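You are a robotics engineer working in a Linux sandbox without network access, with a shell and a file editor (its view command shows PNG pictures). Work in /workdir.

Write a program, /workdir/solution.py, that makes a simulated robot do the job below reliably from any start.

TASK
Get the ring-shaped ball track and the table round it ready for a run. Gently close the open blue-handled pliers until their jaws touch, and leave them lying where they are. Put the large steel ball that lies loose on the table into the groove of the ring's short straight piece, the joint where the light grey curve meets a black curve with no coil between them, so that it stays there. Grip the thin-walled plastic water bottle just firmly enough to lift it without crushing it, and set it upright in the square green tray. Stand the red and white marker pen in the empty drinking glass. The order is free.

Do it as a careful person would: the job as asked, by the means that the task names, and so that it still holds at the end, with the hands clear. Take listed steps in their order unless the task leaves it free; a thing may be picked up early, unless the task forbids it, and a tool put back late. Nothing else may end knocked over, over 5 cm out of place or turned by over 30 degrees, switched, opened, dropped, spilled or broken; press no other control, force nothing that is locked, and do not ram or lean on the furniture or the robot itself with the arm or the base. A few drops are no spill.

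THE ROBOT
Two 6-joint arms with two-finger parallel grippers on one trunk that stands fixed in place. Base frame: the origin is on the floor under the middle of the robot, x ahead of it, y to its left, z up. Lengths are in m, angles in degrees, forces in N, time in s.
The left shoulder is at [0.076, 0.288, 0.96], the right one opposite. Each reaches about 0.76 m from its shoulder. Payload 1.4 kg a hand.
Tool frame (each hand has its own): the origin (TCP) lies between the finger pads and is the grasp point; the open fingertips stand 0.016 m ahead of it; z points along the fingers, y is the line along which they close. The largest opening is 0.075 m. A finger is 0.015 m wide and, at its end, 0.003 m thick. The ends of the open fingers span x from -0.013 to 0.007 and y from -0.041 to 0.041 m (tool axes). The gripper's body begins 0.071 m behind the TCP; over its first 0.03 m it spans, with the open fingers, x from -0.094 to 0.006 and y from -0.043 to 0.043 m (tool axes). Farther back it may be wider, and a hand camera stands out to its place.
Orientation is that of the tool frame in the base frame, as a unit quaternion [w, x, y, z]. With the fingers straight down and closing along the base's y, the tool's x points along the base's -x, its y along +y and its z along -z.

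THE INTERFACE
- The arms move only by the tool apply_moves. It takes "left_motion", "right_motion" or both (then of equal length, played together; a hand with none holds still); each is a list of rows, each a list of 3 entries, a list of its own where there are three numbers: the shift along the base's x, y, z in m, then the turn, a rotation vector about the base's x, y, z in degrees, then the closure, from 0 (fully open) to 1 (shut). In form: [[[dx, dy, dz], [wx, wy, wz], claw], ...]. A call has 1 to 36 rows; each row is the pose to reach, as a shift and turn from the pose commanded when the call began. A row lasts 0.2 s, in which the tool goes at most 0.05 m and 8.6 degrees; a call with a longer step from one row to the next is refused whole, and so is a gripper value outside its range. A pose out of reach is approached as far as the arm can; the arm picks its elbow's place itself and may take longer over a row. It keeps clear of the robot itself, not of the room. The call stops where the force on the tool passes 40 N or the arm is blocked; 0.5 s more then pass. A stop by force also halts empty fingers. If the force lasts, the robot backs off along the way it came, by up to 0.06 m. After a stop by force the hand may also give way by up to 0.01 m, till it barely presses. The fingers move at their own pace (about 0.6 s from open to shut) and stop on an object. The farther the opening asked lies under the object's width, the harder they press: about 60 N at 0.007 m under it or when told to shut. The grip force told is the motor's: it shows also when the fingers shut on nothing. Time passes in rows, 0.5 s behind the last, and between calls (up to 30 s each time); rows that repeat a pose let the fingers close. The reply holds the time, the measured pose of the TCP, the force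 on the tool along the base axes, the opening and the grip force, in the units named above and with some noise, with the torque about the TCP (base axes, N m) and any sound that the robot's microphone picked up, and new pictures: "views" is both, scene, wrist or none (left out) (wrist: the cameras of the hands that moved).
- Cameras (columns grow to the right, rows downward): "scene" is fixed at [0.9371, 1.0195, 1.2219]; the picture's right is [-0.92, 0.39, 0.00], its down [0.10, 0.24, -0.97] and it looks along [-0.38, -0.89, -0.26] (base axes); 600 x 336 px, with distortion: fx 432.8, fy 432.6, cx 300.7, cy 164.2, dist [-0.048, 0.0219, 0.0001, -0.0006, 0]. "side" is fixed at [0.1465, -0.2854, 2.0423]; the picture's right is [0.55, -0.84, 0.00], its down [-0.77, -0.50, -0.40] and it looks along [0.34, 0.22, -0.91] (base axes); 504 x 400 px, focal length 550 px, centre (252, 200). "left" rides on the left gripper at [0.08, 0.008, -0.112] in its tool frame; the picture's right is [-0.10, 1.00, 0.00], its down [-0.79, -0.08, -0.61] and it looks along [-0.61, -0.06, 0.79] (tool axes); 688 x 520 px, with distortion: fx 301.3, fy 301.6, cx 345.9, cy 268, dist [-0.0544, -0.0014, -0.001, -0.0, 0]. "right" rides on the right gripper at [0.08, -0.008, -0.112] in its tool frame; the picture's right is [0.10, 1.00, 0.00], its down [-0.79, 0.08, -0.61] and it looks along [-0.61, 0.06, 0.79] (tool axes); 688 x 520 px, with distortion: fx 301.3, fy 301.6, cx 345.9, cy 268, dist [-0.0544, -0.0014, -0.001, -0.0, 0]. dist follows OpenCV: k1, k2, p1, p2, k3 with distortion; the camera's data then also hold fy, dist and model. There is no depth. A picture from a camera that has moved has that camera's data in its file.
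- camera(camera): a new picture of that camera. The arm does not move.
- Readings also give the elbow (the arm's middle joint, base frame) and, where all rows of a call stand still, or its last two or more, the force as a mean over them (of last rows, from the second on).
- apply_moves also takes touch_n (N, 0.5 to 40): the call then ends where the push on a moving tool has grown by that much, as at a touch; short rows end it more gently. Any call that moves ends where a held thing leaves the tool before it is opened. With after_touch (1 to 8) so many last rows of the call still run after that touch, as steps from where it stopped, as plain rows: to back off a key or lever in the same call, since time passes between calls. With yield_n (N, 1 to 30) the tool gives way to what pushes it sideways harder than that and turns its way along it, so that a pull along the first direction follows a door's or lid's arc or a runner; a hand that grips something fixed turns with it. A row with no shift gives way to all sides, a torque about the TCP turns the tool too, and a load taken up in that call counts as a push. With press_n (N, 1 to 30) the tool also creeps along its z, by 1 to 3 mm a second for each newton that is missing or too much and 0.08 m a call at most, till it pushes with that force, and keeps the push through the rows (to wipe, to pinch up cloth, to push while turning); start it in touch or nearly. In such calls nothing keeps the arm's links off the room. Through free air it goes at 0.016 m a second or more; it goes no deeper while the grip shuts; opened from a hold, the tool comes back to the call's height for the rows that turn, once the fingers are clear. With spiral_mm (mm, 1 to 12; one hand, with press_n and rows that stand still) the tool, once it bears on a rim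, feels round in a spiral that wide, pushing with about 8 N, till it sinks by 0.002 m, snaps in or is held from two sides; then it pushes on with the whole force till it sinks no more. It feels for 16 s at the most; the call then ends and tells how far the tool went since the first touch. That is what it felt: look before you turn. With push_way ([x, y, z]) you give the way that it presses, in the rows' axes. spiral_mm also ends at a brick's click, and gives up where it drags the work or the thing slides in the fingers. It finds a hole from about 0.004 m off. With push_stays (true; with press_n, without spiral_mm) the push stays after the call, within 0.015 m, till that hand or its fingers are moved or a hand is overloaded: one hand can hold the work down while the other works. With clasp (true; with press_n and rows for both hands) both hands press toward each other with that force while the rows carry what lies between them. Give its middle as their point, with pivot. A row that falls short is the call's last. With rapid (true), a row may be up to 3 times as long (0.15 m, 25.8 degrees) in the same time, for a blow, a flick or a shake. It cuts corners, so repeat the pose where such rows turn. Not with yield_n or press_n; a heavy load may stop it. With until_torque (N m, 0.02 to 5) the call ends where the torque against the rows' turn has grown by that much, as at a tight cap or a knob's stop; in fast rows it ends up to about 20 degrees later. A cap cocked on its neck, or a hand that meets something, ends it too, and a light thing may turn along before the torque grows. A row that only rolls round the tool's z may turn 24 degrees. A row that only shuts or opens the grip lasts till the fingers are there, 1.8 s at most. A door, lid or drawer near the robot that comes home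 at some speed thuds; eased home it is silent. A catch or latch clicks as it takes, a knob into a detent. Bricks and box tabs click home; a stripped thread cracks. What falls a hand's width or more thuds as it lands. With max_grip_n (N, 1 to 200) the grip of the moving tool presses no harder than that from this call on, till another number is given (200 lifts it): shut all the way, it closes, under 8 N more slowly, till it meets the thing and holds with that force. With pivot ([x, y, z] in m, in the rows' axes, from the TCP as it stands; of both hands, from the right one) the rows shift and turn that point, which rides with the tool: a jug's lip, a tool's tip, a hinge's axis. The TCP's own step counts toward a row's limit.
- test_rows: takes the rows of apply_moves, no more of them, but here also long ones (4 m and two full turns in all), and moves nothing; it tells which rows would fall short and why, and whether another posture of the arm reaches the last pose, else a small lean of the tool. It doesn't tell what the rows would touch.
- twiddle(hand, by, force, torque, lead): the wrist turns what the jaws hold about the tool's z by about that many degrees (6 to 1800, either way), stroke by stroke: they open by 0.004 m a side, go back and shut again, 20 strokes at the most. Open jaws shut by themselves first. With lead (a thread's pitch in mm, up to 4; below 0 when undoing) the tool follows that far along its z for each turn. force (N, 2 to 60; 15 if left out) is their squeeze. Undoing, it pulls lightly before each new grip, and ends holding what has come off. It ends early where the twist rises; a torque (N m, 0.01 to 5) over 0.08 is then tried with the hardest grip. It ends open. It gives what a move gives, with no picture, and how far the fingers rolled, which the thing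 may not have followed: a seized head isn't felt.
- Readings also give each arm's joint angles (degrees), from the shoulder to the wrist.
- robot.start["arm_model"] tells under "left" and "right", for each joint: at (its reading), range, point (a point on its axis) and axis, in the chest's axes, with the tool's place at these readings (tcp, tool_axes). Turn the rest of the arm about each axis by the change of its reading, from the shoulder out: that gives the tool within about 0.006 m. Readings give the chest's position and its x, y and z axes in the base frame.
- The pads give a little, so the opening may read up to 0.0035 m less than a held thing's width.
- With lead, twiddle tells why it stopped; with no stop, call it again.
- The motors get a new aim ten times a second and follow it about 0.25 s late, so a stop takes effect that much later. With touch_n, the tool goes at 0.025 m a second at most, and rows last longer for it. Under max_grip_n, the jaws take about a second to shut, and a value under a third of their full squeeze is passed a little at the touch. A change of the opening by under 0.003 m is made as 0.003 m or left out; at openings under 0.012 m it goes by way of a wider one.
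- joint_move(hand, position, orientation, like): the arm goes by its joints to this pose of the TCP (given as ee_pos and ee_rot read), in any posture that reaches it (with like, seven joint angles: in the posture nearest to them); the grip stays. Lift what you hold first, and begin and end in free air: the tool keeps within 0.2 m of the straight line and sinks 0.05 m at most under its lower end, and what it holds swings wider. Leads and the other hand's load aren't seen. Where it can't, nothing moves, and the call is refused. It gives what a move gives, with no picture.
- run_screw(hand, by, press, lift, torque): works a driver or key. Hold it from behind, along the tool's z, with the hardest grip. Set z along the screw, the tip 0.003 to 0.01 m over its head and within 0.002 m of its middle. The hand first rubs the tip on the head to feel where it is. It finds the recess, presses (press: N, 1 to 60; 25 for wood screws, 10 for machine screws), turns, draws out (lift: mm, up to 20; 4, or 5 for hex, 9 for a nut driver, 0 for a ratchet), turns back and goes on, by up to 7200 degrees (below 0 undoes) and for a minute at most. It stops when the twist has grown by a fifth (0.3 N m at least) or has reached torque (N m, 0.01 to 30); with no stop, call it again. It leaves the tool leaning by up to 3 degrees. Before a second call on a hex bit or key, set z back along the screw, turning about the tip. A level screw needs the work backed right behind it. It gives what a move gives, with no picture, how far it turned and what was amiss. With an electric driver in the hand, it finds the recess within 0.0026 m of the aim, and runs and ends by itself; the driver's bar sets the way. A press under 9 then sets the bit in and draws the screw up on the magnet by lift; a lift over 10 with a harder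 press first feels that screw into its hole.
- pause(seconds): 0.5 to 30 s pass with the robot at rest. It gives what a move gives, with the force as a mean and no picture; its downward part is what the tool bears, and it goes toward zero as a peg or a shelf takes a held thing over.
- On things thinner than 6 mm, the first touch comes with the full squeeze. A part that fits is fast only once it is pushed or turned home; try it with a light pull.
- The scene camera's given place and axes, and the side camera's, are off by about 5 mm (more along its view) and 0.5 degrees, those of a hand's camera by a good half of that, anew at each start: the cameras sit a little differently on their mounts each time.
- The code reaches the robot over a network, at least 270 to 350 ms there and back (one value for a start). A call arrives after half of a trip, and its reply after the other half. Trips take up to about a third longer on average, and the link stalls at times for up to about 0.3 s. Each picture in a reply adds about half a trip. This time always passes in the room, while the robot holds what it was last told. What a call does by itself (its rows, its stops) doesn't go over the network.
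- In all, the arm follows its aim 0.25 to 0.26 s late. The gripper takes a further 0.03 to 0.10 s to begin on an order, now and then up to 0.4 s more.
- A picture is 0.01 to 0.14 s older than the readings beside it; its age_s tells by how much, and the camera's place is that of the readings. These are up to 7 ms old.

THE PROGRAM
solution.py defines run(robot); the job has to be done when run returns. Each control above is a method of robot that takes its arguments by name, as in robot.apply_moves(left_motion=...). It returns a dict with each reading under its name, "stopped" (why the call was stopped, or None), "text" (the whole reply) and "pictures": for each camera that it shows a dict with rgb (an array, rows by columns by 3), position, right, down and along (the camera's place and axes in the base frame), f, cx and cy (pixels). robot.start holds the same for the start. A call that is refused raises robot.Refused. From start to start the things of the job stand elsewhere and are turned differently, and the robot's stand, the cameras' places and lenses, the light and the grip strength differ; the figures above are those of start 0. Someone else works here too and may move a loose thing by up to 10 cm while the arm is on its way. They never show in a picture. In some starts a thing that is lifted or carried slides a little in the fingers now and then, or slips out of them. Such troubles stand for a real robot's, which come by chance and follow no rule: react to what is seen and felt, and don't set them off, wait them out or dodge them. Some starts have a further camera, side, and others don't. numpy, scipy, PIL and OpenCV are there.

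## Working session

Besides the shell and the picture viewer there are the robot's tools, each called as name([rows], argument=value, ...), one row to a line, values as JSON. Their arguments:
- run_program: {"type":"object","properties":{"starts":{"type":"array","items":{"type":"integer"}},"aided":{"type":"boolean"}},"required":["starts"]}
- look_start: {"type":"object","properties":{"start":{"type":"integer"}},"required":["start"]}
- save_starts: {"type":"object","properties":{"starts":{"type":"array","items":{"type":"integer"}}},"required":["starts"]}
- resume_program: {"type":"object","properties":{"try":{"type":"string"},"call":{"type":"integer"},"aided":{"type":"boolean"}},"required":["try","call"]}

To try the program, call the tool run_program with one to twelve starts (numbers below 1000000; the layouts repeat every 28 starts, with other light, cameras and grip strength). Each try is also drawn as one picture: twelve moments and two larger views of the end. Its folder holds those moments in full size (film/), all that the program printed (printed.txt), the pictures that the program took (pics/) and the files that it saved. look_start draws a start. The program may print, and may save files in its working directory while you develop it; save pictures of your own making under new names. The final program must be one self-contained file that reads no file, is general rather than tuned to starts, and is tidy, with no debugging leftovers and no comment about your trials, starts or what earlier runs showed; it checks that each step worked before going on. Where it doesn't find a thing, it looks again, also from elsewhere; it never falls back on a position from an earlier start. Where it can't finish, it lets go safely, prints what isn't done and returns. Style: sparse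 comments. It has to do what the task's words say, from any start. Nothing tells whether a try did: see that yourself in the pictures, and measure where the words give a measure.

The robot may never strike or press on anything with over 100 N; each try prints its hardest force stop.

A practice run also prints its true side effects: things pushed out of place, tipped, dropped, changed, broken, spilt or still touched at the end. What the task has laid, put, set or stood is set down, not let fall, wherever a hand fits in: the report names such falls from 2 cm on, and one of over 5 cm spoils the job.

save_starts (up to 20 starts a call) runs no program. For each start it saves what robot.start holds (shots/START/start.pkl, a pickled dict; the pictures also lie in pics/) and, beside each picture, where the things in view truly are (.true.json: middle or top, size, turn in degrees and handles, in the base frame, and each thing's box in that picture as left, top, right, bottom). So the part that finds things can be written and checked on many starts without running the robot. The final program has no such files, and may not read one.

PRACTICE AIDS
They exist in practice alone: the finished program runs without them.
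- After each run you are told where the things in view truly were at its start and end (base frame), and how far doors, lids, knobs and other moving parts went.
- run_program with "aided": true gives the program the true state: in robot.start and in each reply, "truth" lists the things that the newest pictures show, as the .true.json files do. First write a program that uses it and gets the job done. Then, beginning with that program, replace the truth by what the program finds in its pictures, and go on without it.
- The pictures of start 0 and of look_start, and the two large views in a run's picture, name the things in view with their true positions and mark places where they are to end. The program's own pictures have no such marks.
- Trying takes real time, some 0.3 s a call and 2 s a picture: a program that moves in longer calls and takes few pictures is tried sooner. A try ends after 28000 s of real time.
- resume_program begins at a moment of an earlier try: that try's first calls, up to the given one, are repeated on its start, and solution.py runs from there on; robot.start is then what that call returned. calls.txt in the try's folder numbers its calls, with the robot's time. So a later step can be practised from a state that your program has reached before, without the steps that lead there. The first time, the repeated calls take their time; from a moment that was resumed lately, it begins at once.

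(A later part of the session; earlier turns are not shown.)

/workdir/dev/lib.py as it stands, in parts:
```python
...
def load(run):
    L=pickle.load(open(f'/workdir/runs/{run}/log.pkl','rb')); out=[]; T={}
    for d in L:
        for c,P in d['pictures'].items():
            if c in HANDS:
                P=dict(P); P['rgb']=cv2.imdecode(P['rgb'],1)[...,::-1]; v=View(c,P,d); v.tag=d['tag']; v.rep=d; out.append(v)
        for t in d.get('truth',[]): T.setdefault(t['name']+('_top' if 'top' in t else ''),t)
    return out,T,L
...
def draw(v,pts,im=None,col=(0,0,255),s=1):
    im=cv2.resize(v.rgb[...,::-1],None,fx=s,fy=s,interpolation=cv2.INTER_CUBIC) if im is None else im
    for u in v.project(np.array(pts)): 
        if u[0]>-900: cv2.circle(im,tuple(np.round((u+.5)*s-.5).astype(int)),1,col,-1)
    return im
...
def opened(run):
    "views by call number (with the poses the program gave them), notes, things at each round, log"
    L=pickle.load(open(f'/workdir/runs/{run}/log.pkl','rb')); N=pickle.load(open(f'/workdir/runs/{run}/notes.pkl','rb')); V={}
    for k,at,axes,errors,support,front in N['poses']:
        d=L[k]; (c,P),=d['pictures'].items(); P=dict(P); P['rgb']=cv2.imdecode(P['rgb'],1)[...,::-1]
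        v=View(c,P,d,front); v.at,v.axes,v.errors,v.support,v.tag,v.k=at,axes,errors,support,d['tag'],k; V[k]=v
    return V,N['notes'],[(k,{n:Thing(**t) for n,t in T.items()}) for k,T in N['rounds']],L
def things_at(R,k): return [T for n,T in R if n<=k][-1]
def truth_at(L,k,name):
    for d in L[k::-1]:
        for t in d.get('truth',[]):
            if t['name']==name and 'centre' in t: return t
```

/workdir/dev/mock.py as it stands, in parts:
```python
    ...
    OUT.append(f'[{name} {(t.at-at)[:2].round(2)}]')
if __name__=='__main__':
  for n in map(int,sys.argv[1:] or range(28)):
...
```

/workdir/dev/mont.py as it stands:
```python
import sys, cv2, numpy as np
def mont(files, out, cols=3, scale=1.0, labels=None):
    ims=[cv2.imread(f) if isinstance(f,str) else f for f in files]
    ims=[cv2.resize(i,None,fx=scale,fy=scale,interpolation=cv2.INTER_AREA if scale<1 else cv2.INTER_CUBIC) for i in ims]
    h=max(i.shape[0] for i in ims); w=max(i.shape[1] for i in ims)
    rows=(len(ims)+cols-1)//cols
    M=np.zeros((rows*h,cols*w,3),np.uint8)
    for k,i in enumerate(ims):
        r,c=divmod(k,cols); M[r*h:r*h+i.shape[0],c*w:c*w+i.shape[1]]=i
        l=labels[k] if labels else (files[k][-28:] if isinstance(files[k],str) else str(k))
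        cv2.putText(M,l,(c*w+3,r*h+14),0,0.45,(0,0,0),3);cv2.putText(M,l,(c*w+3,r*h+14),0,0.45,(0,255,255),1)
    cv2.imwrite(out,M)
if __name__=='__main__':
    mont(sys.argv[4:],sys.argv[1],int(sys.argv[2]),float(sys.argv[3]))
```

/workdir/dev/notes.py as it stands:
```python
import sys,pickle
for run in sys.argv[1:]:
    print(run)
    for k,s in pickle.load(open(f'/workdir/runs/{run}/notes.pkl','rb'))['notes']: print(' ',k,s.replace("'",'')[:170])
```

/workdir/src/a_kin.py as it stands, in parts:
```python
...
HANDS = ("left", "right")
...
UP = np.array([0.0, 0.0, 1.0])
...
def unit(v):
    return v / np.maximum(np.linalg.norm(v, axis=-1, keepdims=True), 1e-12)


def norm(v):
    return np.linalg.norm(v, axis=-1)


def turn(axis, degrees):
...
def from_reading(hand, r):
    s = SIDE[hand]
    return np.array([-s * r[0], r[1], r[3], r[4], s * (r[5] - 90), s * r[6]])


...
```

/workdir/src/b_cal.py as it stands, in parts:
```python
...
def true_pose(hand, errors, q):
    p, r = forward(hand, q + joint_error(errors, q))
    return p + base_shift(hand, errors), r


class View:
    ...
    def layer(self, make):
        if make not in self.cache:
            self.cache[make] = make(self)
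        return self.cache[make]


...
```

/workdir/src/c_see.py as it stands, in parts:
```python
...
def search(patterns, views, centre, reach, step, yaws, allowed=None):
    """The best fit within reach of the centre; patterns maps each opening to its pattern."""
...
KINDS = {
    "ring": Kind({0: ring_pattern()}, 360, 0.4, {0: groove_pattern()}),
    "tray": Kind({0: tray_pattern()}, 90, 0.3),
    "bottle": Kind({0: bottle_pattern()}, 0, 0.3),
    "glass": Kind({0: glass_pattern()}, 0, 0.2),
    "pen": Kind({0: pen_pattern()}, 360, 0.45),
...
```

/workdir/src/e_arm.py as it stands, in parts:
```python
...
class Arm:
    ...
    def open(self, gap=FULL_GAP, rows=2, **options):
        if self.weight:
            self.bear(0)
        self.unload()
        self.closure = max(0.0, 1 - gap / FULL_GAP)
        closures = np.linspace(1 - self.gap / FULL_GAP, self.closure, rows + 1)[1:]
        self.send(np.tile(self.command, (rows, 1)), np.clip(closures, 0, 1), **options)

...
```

View /tmp/a.png

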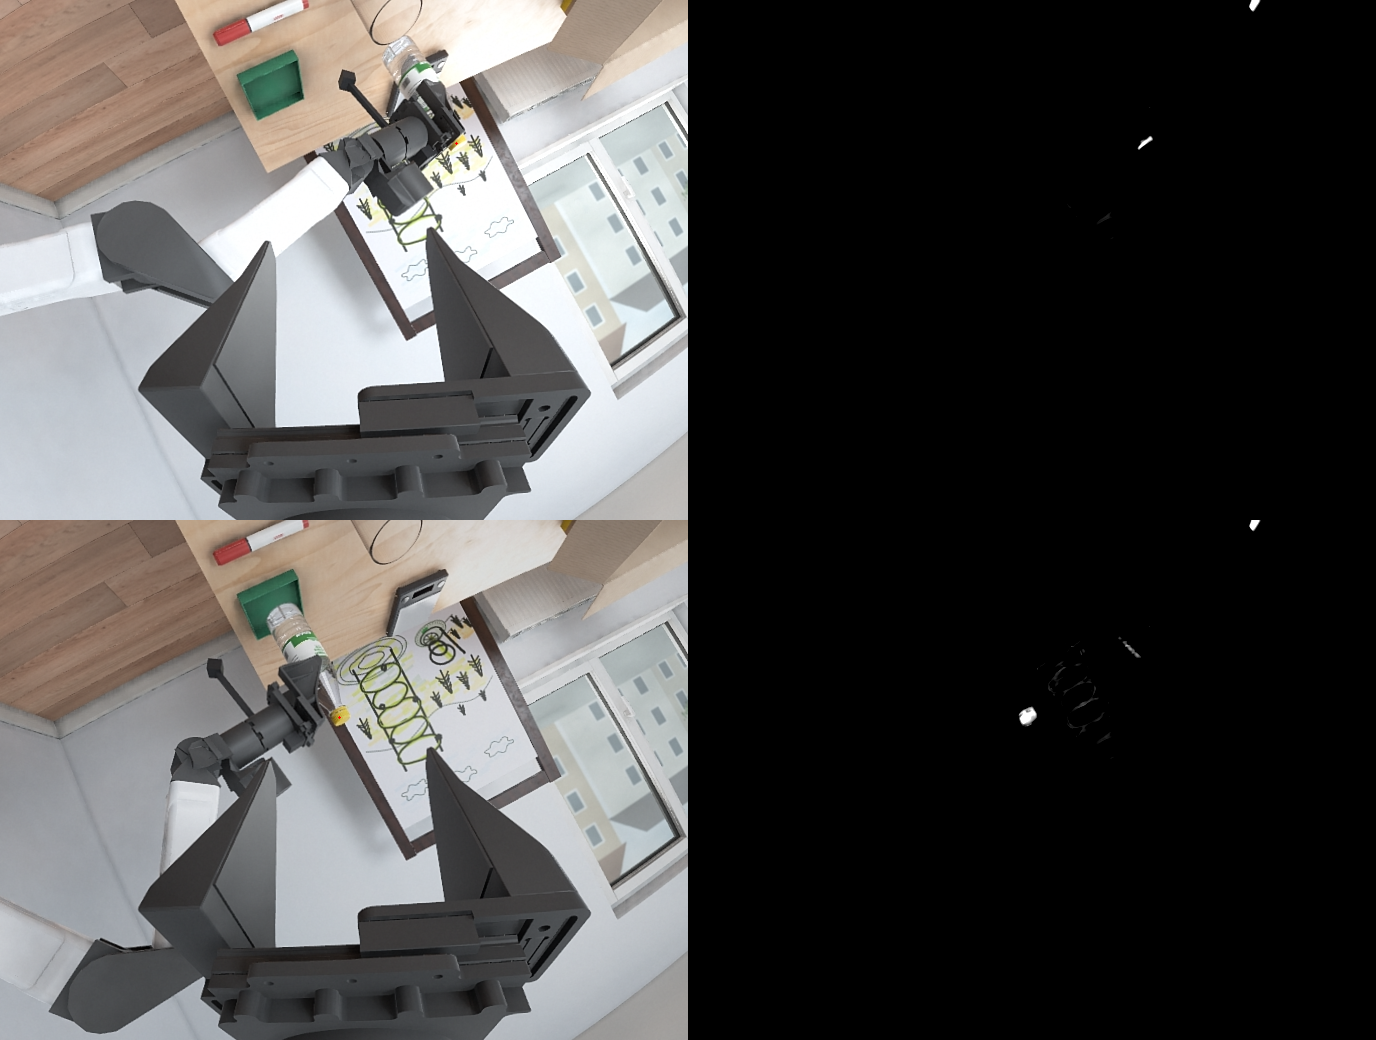

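```bash
cd /workdir; python3 dev/notes.py 015_start119 015_start122 015_start112 015_start126| grep -v round | cut -c1-150; cat > dev/t_pen.py <<'E'
exec(open('/workdir/dev/lib.py').read())
for run in sys.argv[1:]:
    V,N,R,L=opened(run); E,table,_=pickle.load(open(f'/workdir/runs/{run}/cal.pkl','rb')); last=None
    for k,d in enumerate(L):
        if d['tag']!='stand_pen' or d['call']=='pause': continue
        h=next((h for h in HANDS if d[h+'_grip_force']>4 and .013<d[h+'_finger_gap']<.022),None)
        t=[t for t in d.get('truth',[]) if t['name']=='marker pen']
        if not h or not t: continue
        p,r=true_pose(h,E[h],from_reading(h,d[h+'_joint angles'])); t=t[0]
        now=(r.T@(t['centre']-p)*1e3).round(0)
        if last is None or norm(now-last)>1.5: print(run[4:],k,h[0],'centre in tool',now,'gap %.1f F %.0f'%(d[h+'_finger_gap']*1e3,d[h+'_grip_force']),'tilt',t.get('tilt'),t.get('foot_top_z'),'tool x',r[:,0].round(2))
        last=now
E
OMP_NUM_THREADS=1 python3 dev/t_pen.py 015_start119 015_start122 015_start115 015_start126
```

```text
015_start119
  53 support 794 table 0.7489 [[-0.5, -0.0, 0.7, 3.1, 2.0, -2.5], [0.5, 0.2, 0.4, -2.2, -1.2, 0.8]]
  75 > close_pliers
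  129 > seat_ball
  188 > move_bottle
  256 > stand_pen
  314 stand the pen in the glass: lost sight of the glass
  355 > stand_pen
  391    pen_slid True
  405 stand the pen in the glass: the pen is not in the glass
  443 > stand_pen
  474    pen_slid True
  488 stand the pen in the glass: lost sight of the glass
  530 > stand_pen
  603 all done
015_start122
  52 support 968 table 0.7466 [[-0.4, 0.2, 0.7, -1.7, 1.5, 0.1], [0.5, 0.4, 0.7, -3.4, -1.4, -0.2]]
  74 > close_pliers
  125 > seat_ball
  179 > move_bottle
  250 > stand_pen
  298    pen_slid True
  344 all done
015_start112
  52 support 1047 table 0.7474 [[-0.2, 0.4, 0.7, -0.0, -0.4, 6.3], [0.3, 0.6, 1.0, -3.1, -1.5, -3.1]]
  74 > close_pliers
  126 > seat_ball
  197 > move_bottle
  219 set the bottle in the tray: the bottle slipped out
  247 > move_bottle
  318 > stand_pen
  324 stand the pen in the glass: no pen at the known place
  352 > stand_pen
  357 stand the pen in the glass: no pen at the known place
  385 > stand_pen
  418    turn_pen True
  443 > stand_pen
  508 all done
015_start126
  51 support 1669 table 0.7478 [[-0.2, 0.0, 0.2, -4.0, 1.0, 0.3], [0.2, -0.2, 0.6, 1.8, 0.2, -1.3]]
  73 > close_pliers
  116 > seat_ball
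  180 > move_bottle
  247 > stand_pen
  336 all done
start119 289 l centre in tool [41. -6. 10.] gap 19.3 F 26 tilt 0 [0.75, 0.768] tool x [0.92 0.39 0.  ]
start119 291 l centre in tool [ 36. -15.  19.] gap 19.3 F 26 tilt 4 [0.78, 0.803] tool x [ 0.92  0.4  -0.02]
start119 292 l centre in tool [ 34. -11.   8.] gap 19.3 F 26 tilt 18 [0.92, 0.963] tool x [0.85 0.5  0.16]
start119 293 l centre in tool [46. -6.  2.] gap 19.3 F 26 tilt 57 [0.929, 0.992] tool x [-0.16  0.95 -0.27]
start119 294 l centre in tool [45.  1. -0.] gap 19.3 F 26 tilt 87 [0.924, 1.06] tool x [-0.09 -0.01 -1.  ]
start119 295 l centre in tool [43.  4.  0.] gap 19.3 F 26 tilt 84 [0.872, 1.008] tool x [-0.13 -0.04 -0.99]
start119 315 l centre in tool [46. -1.  2.] gap 19.3 F 26 tilt 67 [0.862, 0.99] tool x [-0.44  0.36 -0.82]
start119 316 l centre in tool [47. -4.  5.] gap 19.3 F 25 tilt 37 [0.866, 0.908] tool x [-0.13  0.99 -0.1 ]
start119 317 l centre in tool [42. -7.  9.] gap 19.3 F 25 tilt 0 [0.812, 0.83] tool x [0.78 0.63 0.  ]
start119 318 l centre in tool [44. -7.  9.] gap 19.3 F 26 tilt 1 [0.773, 0.792] tool x [0.78 0.63 0.  ]
start119 320 l centre in tool [41. -5. 10.] gap 19.3 F 26 tilt 0 [0.767, 0.786] tool x [0.78 0.63 0.  ]
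start119 380 l centre in tool [44. -5.  9.] gap 19.3 F 27 tilt 0 [0.752, 0.771] tool x [ 0.79  0.62 -0.  ]
start119 382 l centre in tool [41. -6.  9.] gap 19.3 F 26 tilt 1 [0.808, 0.826] tool x [0.78 0.62 0.  ]
start119 383 l centre in tool [43. -9.  5.] gap 19.3 F 26 tilt 42 [0.916, 0.984] tool x [ 0.38  0.87 -0.31]
start119 384 l centre in tool [46. -4.  4.] gap 19.3 F 26 tilt 81 [0.85, 0.987] tool x [-0.13  0.12 -0.98]
start119 396 l centre in tool [43. -4.  4.] gap 19.3 F 26 tilt 83 [0.862, 0.999] tool x [-0.09  0.1  -0.99]
start119 405 l centre in tool [46. -2.  2.] gap 19.3 F 26 tilt 83 [0.881, 1.017] tool x [-0.08  0.1  -0.99]
start119 406 l centre in tool [47. -5.  7.] gap 19.3 F 25 tilt 83 [0.88, 1.017] tool x [-0.28  0.03 -0.96]
start119 407 l centre in tool [44.  2.  5.] gap 19.3 F 26 tilt 50 [0.865, 0.912] tool x [-0.89 -0.43 -0.14]
start119 408 l centre in tool [41.  1.  9.] gap 19.3 F 26 tilt 1 [0.804, 0.825] tool x [-0.11 -0.99 -0.01]
start119 411 l centre in tool [40.  0.  9.] gap 19.3 F 26 tilt 2 [0.754, 0.775] tool x [-0.12 -0.99 -0.  ]
start119 463 l centre in tool [37.  1.  8.] gap 19.1 F 26 tilt 0 [0.75, 0.768] tool x [-0.11 -0.99  0.  ]
start119 466 l centre in tool [40.  4.  4.] gap 19.1 F 26 tilt 57 [0.864, 0.983] tool x [-0.45 -0.48 -0.75]
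start119 467 l centre in tool [52. 10.  1.] gap 19.1 F 26 tilt 81 [0.858, 0.995] tool x [-0.15 -0.02 -0.99]
start119 468 l centre in tool [40. 10.  0.] gap 19.1 F 26 tilt 82 [0.874, 1.011] tool x [-0.14 -0.03 -0.99]
start119 474 l centre in tool [27.  2. -0.] gap 19.1 F 27 tilt 86 [0.881, 1.017] tool x [-0.09 -0.03 -1.  ]
start119 476 l centre in tool [40.  3.  0.] gap 19.1 F 26 tilt 84 [0.862, 0.998] tool x [-0.1  -0.02 -0.99]
start119 478 l centre in tool [42.  3. -1.] gap 19.1 F 26 tilt 84 [0.862, 0.998] tool x [-0.1  -0.02 -0.99]
start119 483 l centre in tool [40.  3.  1.] gap 19.1 F 26 tilt 84 [0.862, 0.999] tool x [-0.1  -0.02 -0.99]
start119 484 l centre in tool [42.  3.  1.] gap 19.1 F 26 tilt 84 [0.863, 0.999] tool x [-0.1  -0.02 -0.99]
start119 488 l centre in tool [41.  6.  2.] gap 19.1 F 26 tilt 86 [0.882, 1.018] tool x [-0.06 -0.04 -1.  ]
start119 489 l centre in tool [43.  2.  3.] gap 19.1 F 26 tilt 61 [0.866, 0.988] tool x [-0.38 -0.5  -0.78]
start119 490 l centre in tool [38.  2.  8.] gap 19.1 F 27 tilt 4 [0.792, 0.819] tool x [-0.09 -0.99 -0.06]
start119 495 l centre in tool [37.  2.  6.] gap 19.1 F 26 tilt 2 [0.75, 0.769] tool x [-0.09 -0.99 -0.05]
start119 548 l centre in tool [39.  2.  7.] gap 18.4 F 26 tilt 17 [0.748, 0.771] tool x [-0.12 -0.99  0.  ]
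start119 551 l centre in tool [43.  5.  3.] gap 18.4 F 26 tilt 68 [0.879, 0.999] tool x [-0.43 -0.49 -0.76]
start119 552 l centre in tool [42.  8.  1.] gap 18.4 F 26 tilt 82 [0.866, 1.003] tool x [-0.15 -0.03 -0.99]
start119 553 l centre in tool [43.  7.  0.] gap 18.4 F 26 tilt 82 [0.868, 1.004] tool x [-0.15 -0.03 -0.99]
start119 559 l centre in tool [44.  3. -1.] gap 18.4 F 27 tilt 81 [0.827, 0.963] tool x [-0.17 -0.03 -0.99]
start119 561 l centre in tool [45.  4.  1.] gap 18.4 F 26 tilt 83 [0.838, 0.974] tool x [-0.14 -0.04 -0.99]
start119 563 l centre in tool [44.  2.  0.] gap 18.4 F 26 tilt 84 [0.852, 0.989] tool x [-0.12 -0.05 -0.99]
start119 565 l centre in tool [42.  4.  5.] gap 18.4 F 26 tilt 83 [0.767, 0.904] tool x [-0.13 -0.05 -0.99]
start119 568 l centre in tool [39.  5.  5.] gap 18.4 F 26 tilt 83 [0.761, 0.898] tool x [-0.13 -0.04 -0.99]
start122 286 l centre in tool [56. -3.  8.] gap 17.0 F 24 tilt 28 [0.747, 0.773] tool x [ 0.83  0.56 -0.  ]
start122 288 l centre in tool [53. -3.  9.] gap 17.0 F 25 tilt 29 [0.796, 0.822] tool x [ 0.82  0.57 -0.01]
start122 290 l centre in tool [52. -5.  7.] gap 17.0 F 25 tilt 14 [0.922, 0.964] tool x [ 0.54  0.82 -0.16]
start122 291 l centre in tool [55. -5.  8.] gap 17.0 F 24 tilt 83 [0.862, 0.999] tool x [-0.09  0.12 -0.99]
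start122 298 l centre in tool [55. -2.  6.] gap 17.0 F 24 tilt 84 [0.883, 1.02] tool x [-0.06  0.12 -0.99]
start122 303 l centre in tool [54. -5.  7.] gap 17.0 F 24 tilt 83 [0.854, 0.992] tool x [-0.09  0.12 -0.99]
start122 308 l centre in tool [54. -4. 10.] gap 17.0 F 25 tilt 83 [0.773, 0.91] tool x [-0.08  0.12 -0.99]
start122 309 l centre in tool [55. -1.  8.] gap 17.0 F 24 tilt 83 [0.768, 0.905] tool x [-0.07  0.12 -0.99]
start115 338 l centre in tool [47. -2. 28.] gap 17.1 F 24 tilt 16 [0.748, 0.771] tool x [0.89 0.44 0.15]
start115 340 l centre in tool [47. -6. 25.] gap 17.1 F 25 tilt 18 [0.799, 0.823] tool x [0.88 0.44 0.15]
start115 341 l centre in tool [ 48. -12.  25.] gap 17.1 F 25 tilt 36 [0.927, 1.013] tool x [ 0.51  0.76 -0.4 ]
start115 342 l centre in tool [ 57. -10.  24.] gap 17.1 F 25 tilt 82 [0.868, 1.005] tool x [-0.16  0.26 -0.95]
start115 349 l centre in tool [58. -9. 25.] gap 17.1 F 25 tilt 82 [0.842, 0.979] tool x [-0.16  0.26 -0.95]
start115 355 l centre in tool [55. -8. 26.] gap 17.1 F 25 tilt 83 [0.781, 0.918] tool x [-0.14  0.25 -0.96]
start115 356 l centre in tool [56. -7. 25.] gap 17.1 F 24 tilt 83 [0.763, 0.9] tool x [-0.15  0.25 -0.96]
start126 281 l centre in tool [37.  3. 16.] gap 19.5 F 22 tilt 0 [0.75, 0.768] tool x [0.95 0.24 0.18]
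start126 283 l centre in tool [35.  2. 18.] gap 19.1 F 22 tilt 2 [0.794, 0.817] tool x [0.96 0.24 0.14]
start126 284 l centre in tool [32. -0. 17.] gap 19.1 F 21 tilt 37 [0.947, 0.999] tool x [ 0.84  0.54 -0.05]
start126 285 l centre in tool [35. -6. 14.] gap 19.1 F 21 tilt 57 [0.9, 1.006] tool x [ 0.05  0.85 -0.52]
start126 286 l centre in tool [39. -6.  9.] gap 19.1 F 21 tilt 83 [0.875, 1.011] tool x [-0.31  0.07 -0.95]
start126 296 l centre in tool [38. -6. 12.] gap 19.1 F 21 tilt 84 [0.856, 0.992] tool x [-0.3   0.05 -0.95]
start126 300 l centre in tool [37. -3. 15.] gap 19.1 F 21 tilt 83 [0.769, 0.906] tool x [-0.31  0.05 -0.95]
start126 301 l centre in tool [37. -6. 14.] gap 19.1 F 21 tilt 83 [0.762, 0.898] tool x [-0.31  0.05 -0.95]
```

```bash
cd /workdir; OMP_NUM_THREADS=1 python3 - <<'E'
exec(open('/workdir/dev/lib.py').read())
ims=[]
for run,ks in (('015_start119',(385,391)),('015_start119',(468,474)),('015_start122',(292,298))):
    V,N,R,L=opened(run); kk=[k for k in V if ks[0]<=k<=ks[1]]; print(run,kk,[(V[k].hand,V[k].support) for k in kk]); row=[]
    for k in kk[:2]:
        v=V[k]; t=truth_at(L,k,'marker pen'); im=draw(v,[t['centre'],np.array(truth_at(L,k,'rinsing glass')['centre'])+.046*UP]); im[v.layer(red)>.5]=(255,0,255); im[v.layer(unhidden)==0]//=2
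        row.append(im)
    ims.append(np.hstack(row))
cv2.imwrite('/tmp/a.png',cv2.resize(np.vstack(ims),None,fx=.9,fy=.9))
E
```

```text
015_start119 [388, 390] [('right', np.int64(361)), ('left', np.int64(559))]
015_start119 [471, 473] [('right', np.int64(60)), ('left', np.int64(502))]
015_start122 [295, 297] [('right', np.int64(108)), ('left', np.int64(920))]
```

View /tmp/a.png

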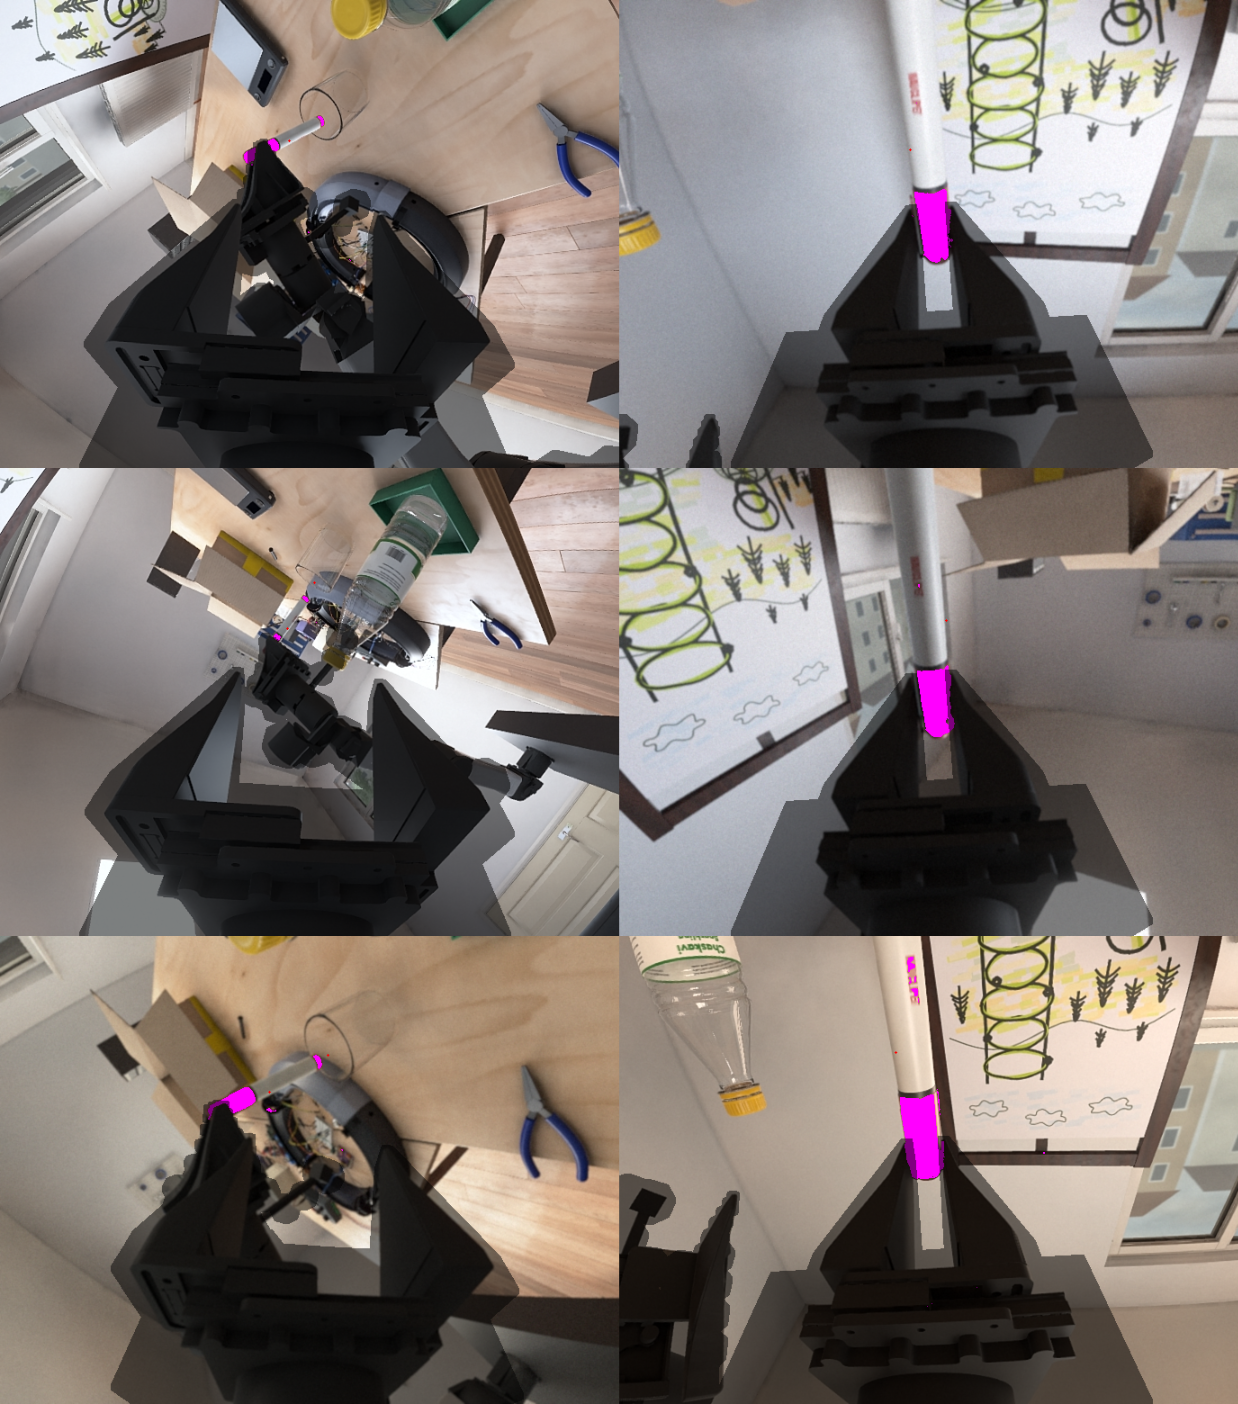

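```bash
cd /workdir
cat > dev/t_conf.py <<'E'
exec(open('/workdir/dev/lib.py').read())
def cases(runs):
    for run in runs:
        V,N,R,L=opened(run)
        for k,v in V.items():
            name={'close_pliers':'pliers','seat_ball':'ball','stand_pen':'pen'}.get(v.tag)
            if not name: continue
            d=L[k]; o=HANDS[v.hand=='left']; T=things_at(R,k)
            if d[v.hand+'_grip_force']>4: continue
            if name=='pen' and v.gap>.06:
                if d[o+'_grip_force']<4: continue
                name='glass'
            if name in T: yield run,k,name,v,T[name],L
RUNS=['015_start%d'%n for n in (112,115,119,122,126,133)]
if __name__=='__main__':
  ims=[]
  for run,k,name,v,t,L in cases(RUNS):
    kind=KINDS[name]; rough=search(kind.patterns,[v],t.at,.012,.003 if kind.turns else .0015,np.arange(0,max(kind.turns,1),5))
    print(run[4:],k,name,'score %.2f'%rough.score,((rough.at-t.at)*1e3).round(0)[:2],round((rough.yaw-t.yaw+180)%360-180),'elev %.0f'%np.degrees(np.arcsin(unit(v.at-t.at)[2])),'support',v.support)
    if name=='pen':
        pts=np.concatenate([t.at+np.c_[P[3],np.full(len(P[3]),P[1])]@turn(2,t.yaw).T for P in kind.patterns[0]])
        im=draw(v,pts,col=(255,0,0)); im[v.layer(unhidden)==0]//=2; im=im[:330,170:520].copy(); cv2.putText(im,'%s %d %.2f'%(run[9:],k,rough.score),(5,320),0,.6,(0,255,0),2); ims.append(im)
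  ims=ims[:15]; ims+=[0*ims[0]]*(-len(ims)%5); cv2.imwrite('/tmp/a.png',np.vstack([np.hstack(ims[i:i+5]) for i in range(0,len(ims),5)]))
E
OMP_NUM_THREADS=1 python3 dev/t_conf.py
```

```text
start112 78 pliers score 0.59 [0. 0.] -2 elev 70 support 582
start112 129 ball score 0.85 [-2.  0.] 0 elev 53 support 435
start112 323 pen score 0.58 [  3. -12.] -2 elev 36 support 469
start112 356 pen score 0.54 [  3. -12.] -2 elev 35 support 467
start112 389 pen score 0.55 [  3. -12.] -2 elev 35 support 498
start112 446 pen score 0.60 [0. 3.] -2 elev 82 support 139
start112 466 glass score 0.37 [-3. -3.] 0 elev 35 support 138
start112 476 glass score 0.43 [-2.  0.] 0 elev 35 support 106
start115 79 pliers score 0.67 [6. 3.] 2 elev 73 support 604
start115 131 ball score 0.91 [ 0. -1.] 0 elev 53 support 231
start115 314 pen score 0.82 [0. 0.] 1 elev 78 support 239
start115 346 glass score 0.42 [0. 0.] 0 elev 35 support 342
start115 359 glass score 0.32 [-2. -2.] 0 elev 35 support 333
start119 78 pliers score 0.65 [ 0. -3.] -2 elev 73 support 281
start119 133 ball score 0.86 [-2.  0.] 0 elev 66 support 97
start119 260 pen score 0.72 [-3. -3.] 1 elev 77 support 95
start119 300 glass score 0.16 [-3. -8.] 0 elev 24 support 58
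start119 307 glass score 0.14 [-4. -1.] 0 elev 22 support 402
start119 313 glass score 0.14 [2. 9.] 0 elev 21 support 61
start119 359 pen score 0.76 [-3. -3.] 2 elev 77 support 33
start119 388 glass score 0.75 [0. 0.] 0 elev 51 support 361
start119 393 glass score 0.76 [ 0. -1.] 0 elev 51 support 399
start119 404 glass score 0.56 [0. 0.] 0 elev 51 support 341
start119 446 pen score 0.76 [0. 0.] 2 elev 77 support 89
start119 471 glass score 0.19 [-2. -6.] 0 elev 24 support 60
start119 476 glass score 0.19 [-3. -6.] 0 elev 24 support 55
start119 482 glass score 0.07 [3. 4.] 0 elev 16 support 203
start119 487 glass score 0.14 [-2. -3.] 0 elev 21 support 64
start119 533 pen score 0.70 [-3.  0.] -2 elev 77 support 86
start119 556 glass score 0.21 [3. 4.] 0 elev 24 support 59
start119 571 glass score 0.20 [-3. -6.] 0 elev 24 support 69
start122 77 pliers score 0.63 [-3.  0.] -2 elev 73 support 256
start122 129 ball score 0.74 [ 3. -2.] 0 elev 43 support 153
start122 254 pen score 0.58 [-3. -3.] 0 elev 80 support 96
start122 295 glass score 0.46 [0. 1.] 0 elev 45 support 108
start122 300 glass score 0.50 [0. 0.] 0 elev 45 support 97
start122 312 glass score 0.49 [-3. -1.] 0 elev 45 support 85
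start126 76 pliers score 0.60 [0. 0.] 2 elev 75 support 589
start126 120 ball score 0.91 [-2. -1.] 0 elev 66 support 100
start126 251 pen score 0.82 [-3.  0.] 0 elev 84 support 493
start126 290 glass score 0.43 [0. 3.] 0 elev 42 support 142
start126 304 glass score 0.43 [0. 1.] 0 elev 42 support 101
start133 76 pliers score 0.63 [0. 0.] -2 elev 74 support 527
start133 119 ball score 0.90 [-3. -2.] 0 elev 67 support 92
start133 259 pen score 0.42 [3. 6.] 1 elev 67 support 128
start133 294 pen score 0.40 [6. 6.] 0 elev 67 support 121
start133 327 pen score 0.41 [3. 6.] 1 elev 67 support 151
start133 360 pen score 0.38 [3. 3.] 0 elev 68 support 121
start133 394 pen score 0.43 [3. 6.] 1 elev 67 support 116
start133 427 pen score 0.43 [3. 6.] 0 elev 67 support 88
```

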